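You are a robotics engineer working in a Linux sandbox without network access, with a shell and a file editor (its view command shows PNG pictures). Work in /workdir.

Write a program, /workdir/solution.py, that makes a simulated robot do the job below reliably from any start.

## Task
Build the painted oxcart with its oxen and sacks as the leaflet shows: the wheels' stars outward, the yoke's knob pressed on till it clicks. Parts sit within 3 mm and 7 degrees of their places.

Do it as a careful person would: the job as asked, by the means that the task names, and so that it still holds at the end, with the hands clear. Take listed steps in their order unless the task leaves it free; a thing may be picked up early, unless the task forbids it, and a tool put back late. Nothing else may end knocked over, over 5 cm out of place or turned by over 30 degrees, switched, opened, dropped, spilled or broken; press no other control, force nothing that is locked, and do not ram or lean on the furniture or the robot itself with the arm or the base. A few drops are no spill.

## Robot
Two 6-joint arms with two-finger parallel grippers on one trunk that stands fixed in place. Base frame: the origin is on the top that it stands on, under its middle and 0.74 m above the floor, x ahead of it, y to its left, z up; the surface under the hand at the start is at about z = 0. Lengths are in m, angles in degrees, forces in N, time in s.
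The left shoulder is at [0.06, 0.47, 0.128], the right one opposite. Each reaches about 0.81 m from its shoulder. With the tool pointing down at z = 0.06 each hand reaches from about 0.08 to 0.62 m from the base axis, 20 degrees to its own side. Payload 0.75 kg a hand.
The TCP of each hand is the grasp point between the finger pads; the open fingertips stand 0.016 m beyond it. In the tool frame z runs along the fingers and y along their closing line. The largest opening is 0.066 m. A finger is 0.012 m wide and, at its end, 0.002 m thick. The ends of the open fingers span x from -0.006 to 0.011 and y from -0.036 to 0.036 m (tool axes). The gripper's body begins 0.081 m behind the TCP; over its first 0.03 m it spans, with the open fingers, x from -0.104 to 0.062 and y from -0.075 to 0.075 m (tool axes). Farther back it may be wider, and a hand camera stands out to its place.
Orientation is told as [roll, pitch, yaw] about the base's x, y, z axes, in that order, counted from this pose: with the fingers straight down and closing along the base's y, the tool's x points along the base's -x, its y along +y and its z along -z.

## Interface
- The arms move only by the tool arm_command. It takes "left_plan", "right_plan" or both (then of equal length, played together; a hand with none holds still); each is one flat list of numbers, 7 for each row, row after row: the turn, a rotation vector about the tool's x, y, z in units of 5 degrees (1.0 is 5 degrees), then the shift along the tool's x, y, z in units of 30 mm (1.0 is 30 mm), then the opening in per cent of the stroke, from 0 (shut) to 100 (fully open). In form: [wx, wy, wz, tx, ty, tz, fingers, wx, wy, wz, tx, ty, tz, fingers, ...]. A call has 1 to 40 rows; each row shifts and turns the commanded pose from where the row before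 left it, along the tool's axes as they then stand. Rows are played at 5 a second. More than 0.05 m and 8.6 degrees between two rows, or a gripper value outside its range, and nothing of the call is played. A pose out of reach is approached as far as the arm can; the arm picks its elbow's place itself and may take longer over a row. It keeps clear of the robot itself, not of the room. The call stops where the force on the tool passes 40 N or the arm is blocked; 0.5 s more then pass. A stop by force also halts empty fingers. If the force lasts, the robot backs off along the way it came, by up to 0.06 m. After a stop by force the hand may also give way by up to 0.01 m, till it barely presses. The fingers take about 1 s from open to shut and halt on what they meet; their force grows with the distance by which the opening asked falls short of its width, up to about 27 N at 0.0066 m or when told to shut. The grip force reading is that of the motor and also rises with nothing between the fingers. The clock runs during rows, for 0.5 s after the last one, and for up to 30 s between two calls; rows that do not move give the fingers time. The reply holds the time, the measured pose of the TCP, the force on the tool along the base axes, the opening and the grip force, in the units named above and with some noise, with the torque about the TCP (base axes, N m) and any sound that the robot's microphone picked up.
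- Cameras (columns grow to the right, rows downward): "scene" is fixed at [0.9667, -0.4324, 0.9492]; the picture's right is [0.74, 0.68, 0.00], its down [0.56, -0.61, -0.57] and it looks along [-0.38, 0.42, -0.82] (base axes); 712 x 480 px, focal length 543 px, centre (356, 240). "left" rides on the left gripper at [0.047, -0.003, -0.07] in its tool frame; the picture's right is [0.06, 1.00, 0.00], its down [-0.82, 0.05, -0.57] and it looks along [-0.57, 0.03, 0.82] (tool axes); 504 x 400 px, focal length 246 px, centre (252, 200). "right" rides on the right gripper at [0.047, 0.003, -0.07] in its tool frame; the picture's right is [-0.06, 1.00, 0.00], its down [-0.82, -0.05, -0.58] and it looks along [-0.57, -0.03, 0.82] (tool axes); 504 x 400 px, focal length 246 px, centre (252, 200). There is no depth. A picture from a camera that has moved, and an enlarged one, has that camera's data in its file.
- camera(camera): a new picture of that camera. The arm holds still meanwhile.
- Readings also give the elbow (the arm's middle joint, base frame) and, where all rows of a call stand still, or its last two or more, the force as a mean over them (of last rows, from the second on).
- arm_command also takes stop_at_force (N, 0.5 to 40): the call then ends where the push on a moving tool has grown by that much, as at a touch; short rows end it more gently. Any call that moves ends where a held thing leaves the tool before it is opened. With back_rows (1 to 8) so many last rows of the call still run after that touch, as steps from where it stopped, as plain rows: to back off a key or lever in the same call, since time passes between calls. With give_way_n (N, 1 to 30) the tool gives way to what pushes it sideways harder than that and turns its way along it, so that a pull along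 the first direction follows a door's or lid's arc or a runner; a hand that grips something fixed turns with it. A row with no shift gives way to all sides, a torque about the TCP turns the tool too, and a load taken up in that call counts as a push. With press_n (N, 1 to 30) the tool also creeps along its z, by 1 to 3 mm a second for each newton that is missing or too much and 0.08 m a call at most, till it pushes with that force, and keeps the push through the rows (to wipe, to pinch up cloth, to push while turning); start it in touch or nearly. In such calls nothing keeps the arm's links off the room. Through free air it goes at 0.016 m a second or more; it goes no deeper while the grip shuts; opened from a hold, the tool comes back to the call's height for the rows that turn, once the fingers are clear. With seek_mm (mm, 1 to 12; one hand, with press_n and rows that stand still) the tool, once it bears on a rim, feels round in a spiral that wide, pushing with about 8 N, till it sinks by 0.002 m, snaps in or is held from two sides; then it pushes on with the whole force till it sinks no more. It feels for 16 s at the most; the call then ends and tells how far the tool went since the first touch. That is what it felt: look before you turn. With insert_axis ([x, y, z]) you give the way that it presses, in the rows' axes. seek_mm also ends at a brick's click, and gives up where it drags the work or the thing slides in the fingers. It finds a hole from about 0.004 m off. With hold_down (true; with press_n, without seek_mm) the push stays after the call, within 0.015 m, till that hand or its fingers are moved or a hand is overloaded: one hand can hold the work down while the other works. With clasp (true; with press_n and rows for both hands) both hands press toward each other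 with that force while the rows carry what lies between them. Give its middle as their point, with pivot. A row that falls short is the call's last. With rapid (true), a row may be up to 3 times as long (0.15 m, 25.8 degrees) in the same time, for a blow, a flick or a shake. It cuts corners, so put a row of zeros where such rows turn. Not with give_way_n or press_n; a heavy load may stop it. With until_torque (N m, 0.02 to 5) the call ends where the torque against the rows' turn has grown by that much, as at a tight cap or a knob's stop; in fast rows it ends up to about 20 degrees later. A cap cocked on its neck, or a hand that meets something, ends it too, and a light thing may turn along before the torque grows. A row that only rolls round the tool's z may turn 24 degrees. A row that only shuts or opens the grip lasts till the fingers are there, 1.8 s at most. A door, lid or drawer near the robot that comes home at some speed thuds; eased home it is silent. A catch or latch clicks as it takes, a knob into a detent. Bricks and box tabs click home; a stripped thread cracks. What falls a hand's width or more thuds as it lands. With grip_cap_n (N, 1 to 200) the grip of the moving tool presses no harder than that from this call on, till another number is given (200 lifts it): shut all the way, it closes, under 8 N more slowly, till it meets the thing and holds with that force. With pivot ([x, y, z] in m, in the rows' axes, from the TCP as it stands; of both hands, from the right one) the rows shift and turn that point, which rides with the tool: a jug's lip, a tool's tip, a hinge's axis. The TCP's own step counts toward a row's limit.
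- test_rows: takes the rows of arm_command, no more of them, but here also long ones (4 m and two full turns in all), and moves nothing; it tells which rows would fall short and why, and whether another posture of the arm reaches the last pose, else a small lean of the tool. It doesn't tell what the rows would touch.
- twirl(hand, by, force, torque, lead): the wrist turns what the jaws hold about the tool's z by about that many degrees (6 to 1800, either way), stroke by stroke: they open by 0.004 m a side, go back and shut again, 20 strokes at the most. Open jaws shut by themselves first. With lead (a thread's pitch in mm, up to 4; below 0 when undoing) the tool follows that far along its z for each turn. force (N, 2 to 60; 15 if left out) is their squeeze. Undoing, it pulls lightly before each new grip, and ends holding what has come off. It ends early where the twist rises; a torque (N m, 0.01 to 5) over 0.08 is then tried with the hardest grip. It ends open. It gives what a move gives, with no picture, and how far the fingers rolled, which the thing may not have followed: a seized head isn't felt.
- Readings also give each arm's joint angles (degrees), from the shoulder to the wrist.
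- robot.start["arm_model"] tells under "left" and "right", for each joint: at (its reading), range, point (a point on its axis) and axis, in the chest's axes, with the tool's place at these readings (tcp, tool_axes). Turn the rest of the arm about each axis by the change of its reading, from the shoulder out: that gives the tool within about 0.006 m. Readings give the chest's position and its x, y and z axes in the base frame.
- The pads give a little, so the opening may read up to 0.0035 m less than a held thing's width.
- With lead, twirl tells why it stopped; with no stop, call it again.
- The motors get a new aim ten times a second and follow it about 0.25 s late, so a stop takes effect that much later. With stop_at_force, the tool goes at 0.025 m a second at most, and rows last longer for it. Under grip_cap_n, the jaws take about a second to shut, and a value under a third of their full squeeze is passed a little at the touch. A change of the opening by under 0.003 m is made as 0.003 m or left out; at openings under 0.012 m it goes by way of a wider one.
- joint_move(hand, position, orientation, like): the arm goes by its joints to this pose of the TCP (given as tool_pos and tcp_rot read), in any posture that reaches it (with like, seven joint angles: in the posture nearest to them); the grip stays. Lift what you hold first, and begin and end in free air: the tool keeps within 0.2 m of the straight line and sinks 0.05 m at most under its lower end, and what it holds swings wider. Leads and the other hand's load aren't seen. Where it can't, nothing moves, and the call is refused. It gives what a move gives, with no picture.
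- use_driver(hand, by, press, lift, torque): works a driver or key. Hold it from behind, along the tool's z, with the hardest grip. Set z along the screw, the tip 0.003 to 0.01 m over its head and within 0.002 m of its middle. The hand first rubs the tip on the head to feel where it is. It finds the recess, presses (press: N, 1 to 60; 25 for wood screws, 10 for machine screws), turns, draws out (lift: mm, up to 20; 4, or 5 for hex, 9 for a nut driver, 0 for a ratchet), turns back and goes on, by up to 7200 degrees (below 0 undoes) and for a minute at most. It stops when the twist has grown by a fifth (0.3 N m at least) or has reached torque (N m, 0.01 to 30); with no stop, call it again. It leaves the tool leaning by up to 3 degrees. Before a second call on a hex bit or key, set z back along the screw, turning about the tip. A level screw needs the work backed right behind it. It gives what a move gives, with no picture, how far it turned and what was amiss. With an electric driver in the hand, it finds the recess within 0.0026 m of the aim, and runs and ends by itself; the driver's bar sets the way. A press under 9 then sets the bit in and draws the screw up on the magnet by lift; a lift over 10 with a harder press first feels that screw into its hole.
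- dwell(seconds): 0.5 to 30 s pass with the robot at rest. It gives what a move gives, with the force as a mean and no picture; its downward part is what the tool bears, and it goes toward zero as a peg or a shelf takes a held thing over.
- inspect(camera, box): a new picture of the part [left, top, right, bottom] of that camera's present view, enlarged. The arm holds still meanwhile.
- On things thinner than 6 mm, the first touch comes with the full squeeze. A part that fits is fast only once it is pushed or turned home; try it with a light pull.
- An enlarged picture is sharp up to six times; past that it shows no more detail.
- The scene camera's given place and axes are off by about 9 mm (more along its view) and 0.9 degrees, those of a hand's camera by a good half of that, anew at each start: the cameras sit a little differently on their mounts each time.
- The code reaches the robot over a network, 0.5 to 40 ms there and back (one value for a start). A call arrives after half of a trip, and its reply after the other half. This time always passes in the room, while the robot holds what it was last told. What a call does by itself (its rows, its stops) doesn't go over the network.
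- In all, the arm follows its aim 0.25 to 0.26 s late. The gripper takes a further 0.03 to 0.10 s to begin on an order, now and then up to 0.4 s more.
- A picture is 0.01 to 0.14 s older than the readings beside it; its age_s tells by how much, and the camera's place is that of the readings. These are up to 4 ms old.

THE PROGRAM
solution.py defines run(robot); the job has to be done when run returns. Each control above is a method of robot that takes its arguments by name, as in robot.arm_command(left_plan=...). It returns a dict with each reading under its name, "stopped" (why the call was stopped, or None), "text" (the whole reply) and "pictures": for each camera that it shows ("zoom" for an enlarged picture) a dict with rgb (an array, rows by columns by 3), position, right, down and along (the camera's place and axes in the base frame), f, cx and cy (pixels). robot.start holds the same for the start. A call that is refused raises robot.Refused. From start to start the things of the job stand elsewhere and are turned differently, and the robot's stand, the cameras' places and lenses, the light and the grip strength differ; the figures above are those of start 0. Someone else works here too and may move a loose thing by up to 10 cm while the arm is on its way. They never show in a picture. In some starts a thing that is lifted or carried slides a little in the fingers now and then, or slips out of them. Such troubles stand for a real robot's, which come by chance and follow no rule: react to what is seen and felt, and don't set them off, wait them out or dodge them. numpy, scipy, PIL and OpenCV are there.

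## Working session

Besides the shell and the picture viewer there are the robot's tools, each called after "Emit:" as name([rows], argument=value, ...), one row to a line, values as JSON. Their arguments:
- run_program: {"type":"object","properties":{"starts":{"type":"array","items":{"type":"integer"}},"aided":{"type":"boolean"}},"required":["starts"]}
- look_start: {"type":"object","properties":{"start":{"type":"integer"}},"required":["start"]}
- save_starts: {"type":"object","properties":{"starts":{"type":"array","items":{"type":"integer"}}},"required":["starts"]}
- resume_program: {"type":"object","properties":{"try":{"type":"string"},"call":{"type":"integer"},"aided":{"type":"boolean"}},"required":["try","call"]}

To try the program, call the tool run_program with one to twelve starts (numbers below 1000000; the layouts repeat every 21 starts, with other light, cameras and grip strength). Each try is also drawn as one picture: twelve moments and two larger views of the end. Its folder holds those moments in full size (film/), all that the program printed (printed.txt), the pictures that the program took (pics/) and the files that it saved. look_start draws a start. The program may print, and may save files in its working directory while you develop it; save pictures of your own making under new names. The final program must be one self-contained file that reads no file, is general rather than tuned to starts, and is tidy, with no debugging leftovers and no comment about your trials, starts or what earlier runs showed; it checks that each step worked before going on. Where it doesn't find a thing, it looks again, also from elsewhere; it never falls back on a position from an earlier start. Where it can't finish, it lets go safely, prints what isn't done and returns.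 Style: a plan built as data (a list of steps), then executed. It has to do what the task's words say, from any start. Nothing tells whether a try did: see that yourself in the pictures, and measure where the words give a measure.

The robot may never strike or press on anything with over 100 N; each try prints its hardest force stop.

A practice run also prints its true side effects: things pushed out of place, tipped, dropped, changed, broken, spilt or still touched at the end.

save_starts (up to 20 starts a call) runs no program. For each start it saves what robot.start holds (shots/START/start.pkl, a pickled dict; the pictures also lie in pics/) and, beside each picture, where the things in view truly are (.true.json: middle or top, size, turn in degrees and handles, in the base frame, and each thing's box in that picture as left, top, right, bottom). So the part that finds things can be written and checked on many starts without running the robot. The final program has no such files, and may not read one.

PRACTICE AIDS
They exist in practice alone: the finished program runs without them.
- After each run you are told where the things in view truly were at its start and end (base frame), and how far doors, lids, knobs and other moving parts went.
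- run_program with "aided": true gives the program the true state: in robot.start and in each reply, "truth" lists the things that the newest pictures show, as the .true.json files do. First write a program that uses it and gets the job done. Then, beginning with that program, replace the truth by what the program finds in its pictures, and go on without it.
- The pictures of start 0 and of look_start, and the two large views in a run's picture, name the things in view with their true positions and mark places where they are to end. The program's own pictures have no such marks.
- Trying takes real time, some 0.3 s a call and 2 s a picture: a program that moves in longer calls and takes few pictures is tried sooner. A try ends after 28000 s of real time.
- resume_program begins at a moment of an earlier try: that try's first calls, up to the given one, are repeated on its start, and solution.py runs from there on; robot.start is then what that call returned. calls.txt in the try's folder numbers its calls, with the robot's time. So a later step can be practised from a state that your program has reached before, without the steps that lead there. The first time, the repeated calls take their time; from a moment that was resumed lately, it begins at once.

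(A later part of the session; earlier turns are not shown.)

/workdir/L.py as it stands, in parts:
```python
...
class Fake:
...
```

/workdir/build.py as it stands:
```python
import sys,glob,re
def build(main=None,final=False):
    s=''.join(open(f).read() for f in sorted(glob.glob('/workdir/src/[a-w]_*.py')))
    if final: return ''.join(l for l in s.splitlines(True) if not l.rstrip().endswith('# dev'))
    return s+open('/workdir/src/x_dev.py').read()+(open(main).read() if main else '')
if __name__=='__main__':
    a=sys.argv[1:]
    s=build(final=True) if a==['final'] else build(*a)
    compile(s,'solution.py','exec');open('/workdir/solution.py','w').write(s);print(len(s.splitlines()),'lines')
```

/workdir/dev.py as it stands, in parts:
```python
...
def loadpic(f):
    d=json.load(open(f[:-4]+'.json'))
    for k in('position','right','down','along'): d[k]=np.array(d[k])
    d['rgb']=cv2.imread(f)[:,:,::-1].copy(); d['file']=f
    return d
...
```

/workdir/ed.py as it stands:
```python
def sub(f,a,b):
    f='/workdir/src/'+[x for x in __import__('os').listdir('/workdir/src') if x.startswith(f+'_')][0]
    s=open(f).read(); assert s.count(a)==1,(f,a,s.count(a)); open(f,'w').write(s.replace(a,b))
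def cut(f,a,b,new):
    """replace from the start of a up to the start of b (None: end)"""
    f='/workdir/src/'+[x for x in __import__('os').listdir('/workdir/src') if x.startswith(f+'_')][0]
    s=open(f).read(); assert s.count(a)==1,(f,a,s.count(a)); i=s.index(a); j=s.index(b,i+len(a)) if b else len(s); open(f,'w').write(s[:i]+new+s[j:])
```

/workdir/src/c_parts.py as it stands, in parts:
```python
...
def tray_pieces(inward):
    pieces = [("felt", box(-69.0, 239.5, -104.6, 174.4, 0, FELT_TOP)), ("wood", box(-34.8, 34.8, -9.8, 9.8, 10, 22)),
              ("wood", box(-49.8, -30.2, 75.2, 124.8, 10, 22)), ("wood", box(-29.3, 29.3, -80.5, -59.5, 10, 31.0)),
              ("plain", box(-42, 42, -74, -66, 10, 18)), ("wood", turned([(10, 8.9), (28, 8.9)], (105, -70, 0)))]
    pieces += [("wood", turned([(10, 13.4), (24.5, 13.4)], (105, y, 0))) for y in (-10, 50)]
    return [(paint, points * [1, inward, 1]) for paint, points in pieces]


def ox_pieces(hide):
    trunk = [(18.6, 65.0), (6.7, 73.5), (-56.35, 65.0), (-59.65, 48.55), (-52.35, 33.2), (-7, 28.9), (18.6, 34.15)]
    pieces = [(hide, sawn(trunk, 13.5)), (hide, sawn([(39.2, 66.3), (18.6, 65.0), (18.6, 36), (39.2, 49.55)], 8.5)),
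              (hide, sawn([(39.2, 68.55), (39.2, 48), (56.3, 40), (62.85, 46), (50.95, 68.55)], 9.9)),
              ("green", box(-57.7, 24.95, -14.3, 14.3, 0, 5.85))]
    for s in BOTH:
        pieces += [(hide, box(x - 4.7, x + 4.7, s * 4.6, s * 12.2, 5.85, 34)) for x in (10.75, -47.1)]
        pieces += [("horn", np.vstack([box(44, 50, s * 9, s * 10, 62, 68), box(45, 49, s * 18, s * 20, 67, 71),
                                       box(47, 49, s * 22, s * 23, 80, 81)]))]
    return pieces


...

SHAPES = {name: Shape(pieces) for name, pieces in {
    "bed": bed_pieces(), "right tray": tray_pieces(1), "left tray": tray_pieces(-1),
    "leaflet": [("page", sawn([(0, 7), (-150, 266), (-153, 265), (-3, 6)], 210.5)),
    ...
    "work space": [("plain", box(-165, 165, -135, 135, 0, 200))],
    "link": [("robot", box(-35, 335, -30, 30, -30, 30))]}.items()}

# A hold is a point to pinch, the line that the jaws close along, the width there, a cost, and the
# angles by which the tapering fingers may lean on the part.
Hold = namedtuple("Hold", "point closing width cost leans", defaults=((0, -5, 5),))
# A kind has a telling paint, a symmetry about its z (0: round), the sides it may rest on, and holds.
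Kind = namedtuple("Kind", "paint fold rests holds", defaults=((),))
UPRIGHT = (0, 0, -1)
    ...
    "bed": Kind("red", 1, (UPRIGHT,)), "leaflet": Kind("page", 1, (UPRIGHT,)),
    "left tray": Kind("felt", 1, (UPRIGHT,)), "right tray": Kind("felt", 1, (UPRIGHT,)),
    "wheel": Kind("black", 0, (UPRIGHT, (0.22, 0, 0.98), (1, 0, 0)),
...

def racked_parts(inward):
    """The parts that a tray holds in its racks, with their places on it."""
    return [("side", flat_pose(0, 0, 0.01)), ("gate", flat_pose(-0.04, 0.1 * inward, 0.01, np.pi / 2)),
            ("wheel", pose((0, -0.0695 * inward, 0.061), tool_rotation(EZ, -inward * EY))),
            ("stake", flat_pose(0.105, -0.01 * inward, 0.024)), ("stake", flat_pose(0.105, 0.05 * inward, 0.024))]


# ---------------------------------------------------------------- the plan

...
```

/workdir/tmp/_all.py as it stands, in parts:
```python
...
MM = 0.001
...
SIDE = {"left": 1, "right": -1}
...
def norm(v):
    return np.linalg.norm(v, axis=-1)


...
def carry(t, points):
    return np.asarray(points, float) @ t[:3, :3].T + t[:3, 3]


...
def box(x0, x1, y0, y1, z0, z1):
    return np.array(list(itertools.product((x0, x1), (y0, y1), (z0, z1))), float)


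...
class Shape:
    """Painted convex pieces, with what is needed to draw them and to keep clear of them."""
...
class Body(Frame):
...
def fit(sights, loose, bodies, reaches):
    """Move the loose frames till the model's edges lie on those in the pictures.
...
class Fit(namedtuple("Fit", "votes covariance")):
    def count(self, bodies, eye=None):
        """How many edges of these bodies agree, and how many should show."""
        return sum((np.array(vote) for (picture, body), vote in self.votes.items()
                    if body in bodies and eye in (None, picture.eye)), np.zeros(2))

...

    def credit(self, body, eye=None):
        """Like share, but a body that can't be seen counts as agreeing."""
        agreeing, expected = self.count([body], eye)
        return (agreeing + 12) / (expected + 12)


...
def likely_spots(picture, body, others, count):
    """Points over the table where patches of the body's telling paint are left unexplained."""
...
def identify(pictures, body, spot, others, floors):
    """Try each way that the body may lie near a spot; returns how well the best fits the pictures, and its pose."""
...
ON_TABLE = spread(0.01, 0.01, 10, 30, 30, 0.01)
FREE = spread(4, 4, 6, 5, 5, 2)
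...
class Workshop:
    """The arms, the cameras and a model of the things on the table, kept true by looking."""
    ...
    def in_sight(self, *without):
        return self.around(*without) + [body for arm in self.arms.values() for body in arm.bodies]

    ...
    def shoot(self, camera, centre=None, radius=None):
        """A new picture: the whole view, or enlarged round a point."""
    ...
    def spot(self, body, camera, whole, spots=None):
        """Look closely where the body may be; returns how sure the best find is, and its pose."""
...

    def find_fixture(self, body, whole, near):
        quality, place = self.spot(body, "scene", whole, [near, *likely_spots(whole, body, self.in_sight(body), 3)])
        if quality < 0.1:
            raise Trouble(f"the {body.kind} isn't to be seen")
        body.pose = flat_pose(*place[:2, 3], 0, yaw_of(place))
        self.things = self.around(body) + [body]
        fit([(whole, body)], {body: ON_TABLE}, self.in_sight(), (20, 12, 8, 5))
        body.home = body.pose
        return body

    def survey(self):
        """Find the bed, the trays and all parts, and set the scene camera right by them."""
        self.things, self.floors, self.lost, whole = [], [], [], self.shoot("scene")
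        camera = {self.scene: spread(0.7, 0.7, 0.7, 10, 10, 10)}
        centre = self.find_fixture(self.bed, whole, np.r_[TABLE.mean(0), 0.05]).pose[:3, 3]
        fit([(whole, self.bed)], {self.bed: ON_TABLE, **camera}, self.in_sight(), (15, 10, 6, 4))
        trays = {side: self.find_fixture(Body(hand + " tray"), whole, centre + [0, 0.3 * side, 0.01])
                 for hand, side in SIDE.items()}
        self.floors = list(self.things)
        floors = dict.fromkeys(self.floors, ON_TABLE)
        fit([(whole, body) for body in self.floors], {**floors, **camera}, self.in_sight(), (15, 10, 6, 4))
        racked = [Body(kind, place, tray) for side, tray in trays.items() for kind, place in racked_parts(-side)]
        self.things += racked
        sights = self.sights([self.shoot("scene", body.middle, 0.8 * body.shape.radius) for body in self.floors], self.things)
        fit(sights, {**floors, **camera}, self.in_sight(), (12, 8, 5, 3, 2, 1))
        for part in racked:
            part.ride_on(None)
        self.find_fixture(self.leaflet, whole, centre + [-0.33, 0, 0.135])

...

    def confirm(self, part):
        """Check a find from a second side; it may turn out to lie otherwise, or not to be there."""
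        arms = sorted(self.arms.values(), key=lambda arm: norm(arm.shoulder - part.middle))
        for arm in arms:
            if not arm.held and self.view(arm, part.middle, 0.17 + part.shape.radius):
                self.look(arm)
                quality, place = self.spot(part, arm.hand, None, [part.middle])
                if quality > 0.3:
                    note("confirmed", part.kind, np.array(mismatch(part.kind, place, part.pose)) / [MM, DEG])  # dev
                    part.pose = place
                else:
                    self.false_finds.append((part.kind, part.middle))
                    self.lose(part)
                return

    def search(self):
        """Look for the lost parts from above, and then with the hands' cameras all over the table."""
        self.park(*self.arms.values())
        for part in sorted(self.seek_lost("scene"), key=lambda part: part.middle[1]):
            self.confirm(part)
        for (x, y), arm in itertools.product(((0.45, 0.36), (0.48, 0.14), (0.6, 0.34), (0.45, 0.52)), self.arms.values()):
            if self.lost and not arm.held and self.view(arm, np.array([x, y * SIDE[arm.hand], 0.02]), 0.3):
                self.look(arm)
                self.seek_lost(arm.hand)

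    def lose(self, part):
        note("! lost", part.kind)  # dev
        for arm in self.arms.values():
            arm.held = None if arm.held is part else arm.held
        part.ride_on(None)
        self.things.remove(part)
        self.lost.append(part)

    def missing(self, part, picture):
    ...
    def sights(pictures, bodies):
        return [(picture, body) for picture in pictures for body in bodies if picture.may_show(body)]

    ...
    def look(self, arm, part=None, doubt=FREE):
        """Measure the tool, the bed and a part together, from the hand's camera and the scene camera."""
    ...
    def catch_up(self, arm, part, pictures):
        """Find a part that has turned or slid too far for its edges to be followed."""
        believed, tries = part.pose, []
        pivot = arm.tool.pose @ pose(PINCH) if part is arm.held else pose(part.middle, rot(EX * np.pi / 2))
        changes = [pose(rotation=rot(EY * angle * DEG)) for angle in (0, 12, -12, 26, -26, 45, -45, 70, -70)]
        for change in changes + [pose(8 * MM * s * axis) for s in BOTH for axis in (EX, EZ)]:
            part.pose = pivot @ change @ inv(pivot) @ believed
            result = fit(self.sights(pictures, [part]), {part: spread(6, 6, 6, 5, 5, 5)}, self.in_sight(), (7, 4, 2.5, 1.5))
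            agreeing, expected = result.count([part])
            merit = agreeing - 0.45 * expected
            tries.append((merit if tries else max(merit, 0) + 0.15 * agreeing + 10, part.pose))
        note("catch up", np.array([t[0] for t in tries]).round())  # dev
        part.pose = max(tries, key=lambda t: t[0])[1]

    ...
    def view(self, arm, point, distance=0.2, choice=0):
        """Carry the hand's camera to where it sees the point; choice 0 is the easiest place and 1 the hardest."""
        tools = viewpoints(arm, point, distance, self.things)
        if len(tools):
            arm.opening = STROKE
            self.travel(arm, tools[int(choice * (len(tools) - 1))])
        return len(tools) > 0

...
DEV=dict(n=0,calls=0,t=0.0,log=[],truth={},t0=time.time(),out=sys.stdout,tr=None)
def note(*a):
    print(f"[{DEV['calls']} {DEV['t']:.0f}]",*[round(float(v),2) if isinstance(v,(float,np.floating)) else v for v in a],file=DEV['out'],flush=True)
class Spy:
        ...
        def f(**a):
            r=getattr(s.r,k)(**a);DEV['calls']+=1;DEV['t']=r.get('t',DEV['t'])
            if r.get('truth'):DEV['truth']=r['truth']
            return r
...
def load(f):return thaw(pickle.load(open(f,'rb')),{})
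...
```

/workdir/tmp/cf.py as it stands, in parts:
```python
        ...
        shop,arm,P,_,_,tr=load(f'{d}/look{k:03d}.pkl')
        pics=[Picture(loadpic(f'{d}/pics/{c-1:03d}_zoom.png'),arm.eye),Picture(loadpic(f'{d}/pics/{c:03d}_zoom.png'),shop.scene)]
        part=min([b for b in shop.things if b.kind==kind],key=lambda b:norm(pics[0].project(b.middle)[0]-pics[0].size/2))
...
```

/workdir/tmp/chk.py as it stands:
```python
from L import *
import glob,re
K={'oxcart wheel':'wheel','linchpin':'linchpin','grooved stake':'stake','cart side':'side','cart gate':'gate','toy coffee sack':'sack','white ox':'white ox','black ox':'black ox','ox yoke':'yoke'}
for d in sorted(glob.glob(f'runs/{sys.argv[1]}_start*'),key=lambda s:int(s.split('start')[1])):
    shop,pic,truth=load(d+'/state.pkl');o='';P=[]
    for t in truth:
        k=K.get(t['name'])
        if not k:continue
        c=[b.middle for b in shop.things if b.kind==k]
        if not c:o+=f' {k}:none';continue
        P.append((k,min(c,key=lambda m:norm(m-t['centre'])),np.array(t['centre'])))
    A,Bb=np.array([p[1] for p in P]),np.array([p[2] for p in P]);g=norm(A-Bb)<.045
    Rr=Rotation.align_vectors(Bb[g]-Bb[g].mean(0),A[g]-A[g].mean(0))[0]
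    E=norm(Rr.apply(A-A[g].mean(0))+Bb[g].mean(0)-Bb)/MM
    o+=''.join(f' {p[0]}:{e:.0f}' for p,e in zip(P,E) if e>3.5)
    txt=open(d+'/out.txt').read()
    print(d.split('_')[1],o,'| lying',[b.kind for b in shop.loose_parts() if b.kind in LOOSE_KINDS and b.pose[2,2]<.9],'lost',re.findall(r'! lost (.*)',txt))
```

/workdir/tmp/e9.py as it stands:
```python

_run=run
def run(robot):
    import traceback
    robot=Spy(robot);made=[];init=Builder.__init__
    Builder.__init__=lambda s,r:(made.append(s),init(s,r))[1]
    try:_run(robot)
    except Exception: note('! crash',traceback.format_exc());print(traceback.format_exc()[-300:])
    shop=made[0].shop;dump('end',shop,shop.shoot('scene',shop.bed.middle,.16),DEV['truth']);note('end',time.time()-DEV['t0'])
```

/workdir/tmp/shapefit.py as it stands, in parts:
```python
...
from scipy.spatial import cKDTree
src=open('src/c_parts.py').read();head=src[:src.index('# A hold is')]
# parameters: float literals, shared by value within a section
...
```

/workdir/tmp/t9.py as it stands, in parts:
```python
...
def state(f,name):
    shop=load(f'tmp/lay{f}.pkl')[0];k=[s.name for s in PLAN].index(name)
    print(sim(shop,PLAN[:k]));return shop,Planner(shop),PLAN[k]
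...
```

```bash
cd /workdir && cat >> L.py <<'E'
def picfile(run,call):
    n=[int(l.split()[0]) for l in open(run+'/calls.txt') if l.split()[-1] in('camera','inspect')]
    fs=sorted([f for f in glob.glob(run+'/pics/*.png') if '/000_' not in f],key=lambda f:int(f.split('/')[-1].split('_')[0]))
    assert len(n)==len(fs),(len(n),len(fs));return loadpic(fs[n.index(call)])
E
sed -i "s#loadpic(f'{d}/pics/{c-1:03d}_zoom.png')#picfile(d,c-1)#; s#loadpic(f'{d}/pics/{c:03d}_zoom.png')#picfile(d,c)#" tmp/cf.py
(./py tmp/cf.py 0 2 3 6 11 12 > tmp/o1.txt 2>&1 & ./py tmp/cf.py 13 14 15 17 18 20 > tmp/o2.txt 2>&1; wait; cat tmp/o1.txt tmp/o2.txt)
```

```text
0   sack    q0.44 | 0.32 0.55 2 | 0.34 0.50 -1 d2
2   white o q0.59 | 0.57 0.75 63 | 0.57 0.76 64 d1
  sack    q0.27 | 0.12 0.53 -17 | 0.24 0.33 -30 d3
  black o q0.29 | 0.54 0.81 70 | 0.52 0.82 68 d0
  sack    q0.55 | 0.55 0.53 23 | 0.52 0.53 20 d1
3   white o q0.67 | 0.39 0.89 59 | 0.40 0.89 61 d0
  black o q0.30 | 0.15 0.69 -10 | 0.60 0.66 69 d1
  sack    q0.60 | 0.57 0.49 22 | 0.58 0.52 27 d0
6   sack    q0.67 | 0.58 0.79 56 | 0.62 0.71 49 d0
  sack    q0.51 | 0.58 0.63 39 | 0.62 0.64 43 d0
11   yoke    q0.69 | 0.54 0.91 87 | 0.53 0.90 84 d0
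  sack    q0.63 | 0.52 0.69 39 | 0.51 0.66 34 d1
  sack    q0.52 | 0.32 0.63 12 | 0.33 0.62 13 d1
  knob    q0.66 | 0.28 0.89 54 | 0.50 0.64 51 d8
12   sack    q0.58 | 0.52 0.66 33 | 0.42 0.70 26 d0
  white o q0.53 | 0.46 0.84 66 | 0.44 0.84 63 d1
  sack    q0.68 | 0.59 0.72 48 | 0.67 0.69 50 d1
  knob    q0.78 | 0.76 0.54 62 | 0.81 0.80 112 d177
13   sack    q0.60 | 0.50 0.67 35 | 0.46 0.72 38 d0
14   sack    q0.66 | 0.57 0.69 42 | 0.54 0.65 34 d1
  sack    q0.69 | 0.50 0.78 44 | 0.48 0.78 39 d1
  linchpi q0.49 | 0.57 0.96 85 | 0.57 0.94 82 d2
15   sack    q0.53 | 0.41 0.60 13 | 0.38 0.64 12 d1
  sack    q0.44 | 0.50 0.64 32 | 0.51 0.57 25 d0
  linchpi q0.00 | 0.10 0.50 -51
17   sack    q0.62 | 0.39 0.75 36 | 0.41 0.75 38 d1
  sack    q0.57 | 0.38 0.71 29 | 0.41 0.64 23 d0
18   yoke    q0.74 | 0.57 0.90 82 | 0.57 0.90 82 d1
  white o q0.74 | 0.07 0.86 18 | 0.65 0.82 97 d1
  sack    q0.61 | 0.46 0.61 27 | 0.47 0.60 26 d0
  black o q0.06 | 0.16 0.71 4 | 0.21 0.08 -82 d92
  knob    q0.20 | 0.00 0.92 13 | 0.67 0.00 -23 d7
  linchpi q0.60 | 0.00 0.74 -40 | 0.95 0.00 29 d4
  black o q0.05 | 0.11 0.70 -4 | 0.19 0.07 -96 d172
  knob    q0.20 | 0.00 0.89 9 | 0.34 0.00 -47 d10
  linchpi q0.58 | 0.00 0.75 -43 | 0.96 0.00 34 d3
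20   sack    q0.67 | 0.47 0.74 40 | 0.50 0.74 42 d0
  white o q0.11 | 0.59 0.86 84 | 0.13 0.16 -81 d151
  sack    q0.63 | 0.45 0.70 33 | 0.45 0.71 33 d0
  black o q0.69 | 0.54 0.89 90 | 0.52 0.88 86 d0
```

```bash
cd /workdir && ./py - <<'E'
from ed import *
cut('h','    def confirm(self, part):','    def search(self):','''    def confirm(self, part):
        """Check a find from a second side; it may turn out to lie otherwise, or not to be there."""
        for arm in sorted(self.arms.values(), key=lambda arm: norm(arm.shoulder - part.middle)):
            if not arm.held and self.view(arm, part.middle, 0.17 + part.shape.radius):
                break
        else:
            return
        self.look(arm)
        pictures, tries = [self.shoot(camera, part.middle, 1.6 * part.shape.radius) for camera in (arm.hand, "scene")], []
        for place in (part.pose, identify(pictures, part, part.middle, self.in_sight(part), self.floors)[1]):
            if place is not None:
                part.pose = place
                result = fit(self.sights(pictures, [part]), {part: FREE}, self.in_sight(), (6, 4, 2.5, 1.5))
                tries.append((result.merit(part), result.credit(part, arm.eye), part.pose))
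        note("confirmed", part.kind, np.array([t[:2] for t in tries]).ravel())  # dev
        part.pose = max(tries, key=lambda t: t[0])[2]
        if max(t[1] for t in tries) < 0.27:
            self.lose(part)

''')
sub('h','''        self.things.remove(part)
        self.lost.append(part)''','''        self.things.remove(part)
        self.lost.append(part)
        self.false_finds.append((part.kind, part.middle))''')
sub('h','''            agreeing, expected = result.count([part])
            merit = agreeing - 0.45 * expected
            tries.append((merit if tries else max(merit, 0) + 0.15 * agreeing + 10, part.pose))''','''            head_start = 0 if tries else 0.15 * result.count([part])[0] + 10 - min(result.merit(part), 0)
            tries.append((result.merit(part) + head_start, part.pose))''')
sub('d','''    def credit(self, body, eye=None):''','''    def merit(self, body):
        return self.count([body]) @ [1, -0.45]

    def credit(self, body, eye=None):''')
sub('h','''    def find_fixture(self, body, whole, near):
        quality, place = self.spot(body, "scene", whole, [near, *likely_spots(whole, body, self.in_sight(body), 3)])
''','''    def find_fixture(self, body, whole, near):
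        spots = [spot for spot in likely_spots(whole, body, self.in_sight(body), 4) if norm(spot - near) < 0.25]
        quality, place = self.spot(body, "scene", whole, [near, *spots])
''')
sub('h','''        trays = {side: self.find_fixture(Body(hand + " tray"), whole, centre + [0, 0.3 * side, 0.01])
                 for hand, side in SIDE.items()}
        self.floors = list(self.things)
        floors = dict.fromkeys(self.floors, ON_TABLE)
        fit([(whole, body) for body in self.floors], {**floors, **camera}, self.in_sight(), (15, 10, 6, 4))
        racked = [Body(kind, place, tray) for side, tray in trays.items() for kind, place in racked_parts(-side)]
        self.things += racked
''','''        full = [self.find_fixture(Body(f"full {hand} tray"), whole, centre + [0, 0.3 * side, 0.05]) for hand, side in SIDE.items()]
        fit(self.sights([whole], self.things), {**dict.fromkeys(self.things, ON_TABLE), **camera}, self.in_sight(), (15, 10, 6, 4))
        trays = [Body(hand + " tray", tray.pose) for hand, tray in zip(SIDE, full)]
        racked = [Body(kind, place, tray) for side, tray in zip(SIDE.values(), trays) for kind, place in racked_parts(-side)]
        self.floors, self.things = [self.bed, *trays], [self.bed, *trays, *racked]
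        floors = dict.fromkeys(self.floors, ON_TABLE)
''')
sub('c','SHAPES = {name: Shape(pieces) for name, pieces in {\n','PIECES = {\n')
s=open('src/c_parts.py').read()
i=s.index('def racked_parts');j=s.index('# ---------------------------------------------------------------- the plan')
rp=s[i:j];s=s[:i]+s[j:]
s=s.replace('def ox_pieces',rp+'def ox_pieces')
s=s.replace('''box(-35, 335, -30, 30, -30, 30))]}.items()}
''','''box(-35, 335, -30, 30, -30, 30))]}
PIECES.update({f"full {hand} tray": tray_pieces(-side) + [
    (paint, carry(place, points * MM) / MM) for kind, place in racked_parts(-side) for paint, points in PIECES[kind]]
    for hand, side in SIDE.items()})
SHAPES = {name: Shape(pieces) for name, pieces in PIECES.items()}
''')
s=s.replace('''    "left tray": Kind("felt", 1, (UPRIGHT,)), "right tray": Kind("felt", 1, (UPRIGHT,)),''','''    **{name: Kind("felt", 1, (UPRIGHT,)) for name in SHAPES if name.endswith("tray")},''')
open('src/c_parts.py','w').write(s)
E
cat > tmp/sv.py <<'E'
from L import *
import io
for s in sys.argv[1:]:
    d=sorted(glob.glob(f'runs/01[236]_start{s}'))[-1]
    r=Fake(0);r.start['pictures']['scene']=loadpic(sorted(glob.glob(d+'/pics/*_scene.png'))[1])
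    shop=Workshop(r);ref=load(d+'/state.pkl');
    for h in shop.arms:shop.arms[h].bodies=ref[0].arms[h].bodies
    DEV['out']=io.StringIO();t=time.time();shop.survey()
    tr=[t['centre'] for t in ref[2] if t['name'] in('oxcart wheel','cart gate')]
    print(s,[l.split()[-1] for l in DEV['out'].getvalue().splitlines()],[round(min(norm(b.middle-c) for b in shop.things)/MM) for c in tr],round(time.time()-t),flush=True)
E
(./py tmp/sv.py 18 0 1 2 3 4 5 6 7 8 9 > tmp/o1.txt 2>&1 & ./py tmp/sv.py 10 11 12 13 14 15 16 17 19 20 > tmp/o2.txt 2>&1; wait; cat tmp/o1.txt tmp/o2.txt)
```

```text
18 ['0.4', '0.6', '0.74', '0.71'] [10, 11, 17, 16] 3
0 ['0.73', '0.67', '0.82', '0.97'] [2, 2, 5, 6] 2
1 ['0.74', '0.8', '0.73', '0.97'] [12, 11, 11, 12] 2
2 ['0.59', '0.66', '0.53', '0.97'] [11, 10, 9, 9] 3
3 ['0.62', '0.85', '0.68', '0.97'] [24, 22, 15, 17] 2
4 ['0.59', '0.7', '0.74', '0.96'] [8, 9, 11, 10] 2
5 ['0.6', '0.78', '0.68', '0.98'] [14, 13, 8, 10] 3
6 ['0.68', '0.81', '0.7', '0.98'] [13, 13, 11, 12] 2
7 ['0.61', '0.81', '0.63', '0.98'] [8, 8, 5, 6] 2
8 ['0.59', '0.72', '0.75', '0.97'] [5, 4, 3, 3] 2
9 ['0.73', '0.82', '0.72', '0.96'] [12, 12, 10, 10] 3
10 ['0.66', '0.78', '0.58', '0.98'] [25, 26, 20, 21] 3
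11 ['0.63', '0.79', '0.72', '0.97'] [16, 15, 12, 12] 2
12 ['0.65', '0.6', '0.75', '0.97'] [5, 5, 3, 5] 2
13 ['0.82', '0.8', '0.65', '0.93'] [20, 19, 17, 18] 2
14 ['0.84', '0.85', '0.76', '0.98'] [15, 13, 11, 11] 2
15 ['0.6', '0.64', '0.73', '0.97'] [5, 9, 24, 19] 2
16 ['0.74', '0.59', '0.75', '0.96'] [10, 10, 8, 8] 2
17 ['0.77', '0.79', '0.73', '0.98'] [6, 6, 4, 5] 2
19 ['0.75', '0.62', '0.74', '0.97'] [8, 8, 8, 7] 3
20 ['0.61', '0.78', '0.69', '0.98'] [32, 30, 21, 23] 3
```

```bash
cd /workdir; python3 build.py tmp/e9.py; cat sm.py
```

```text
2229 lines
import sys,glob,re
# condensed log: sm.py RUN [starts]
for d in sorted(glob.glob(f'/workdir/runs/{int(sys.argv[1]):03d}_*')):
    if sys.argv[2:] and d.split('start')[-1] not in sys.argv[2:]:continue
    o='== '+d.split('/')[-1]
    for l in open(d+'/out.txt'):
        m=re.match(r'\[(\d+) (\d+)\] (.*)',l)
        if not m:continue
        c,t,x=m.groups();x=re.sub(r' +',' ',x).replace('[ ','[');num=lambda s:[float(v) for v in re.findall(r'-?\d+\.?\d*(?:e-?\d+)?',s)]
        if x.startswith('look'):lk=x.split()[0][4:]
        elif x.startswith('STEP'):o+=f"\n{c} L{lk} "+x[5:].split(' z ')[0].replace('a stop on the table','STOP')+':'
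        elif x.startswith('try'):o+=f" {num(x)[1]:.1f}"
        elif x.startswith('left at'):v=num(x);o+=f" => {max(map(abs,v[:3])):.0f}d {v[3]:.1f} {v[4]:.1f} {v[5]:.1f}"
        elif x.split()[0] in('TROUBLE','NO','HEARD','end','!'):o+=f" <{c} L{lk} {x[:75]}>"
    print(o)
```

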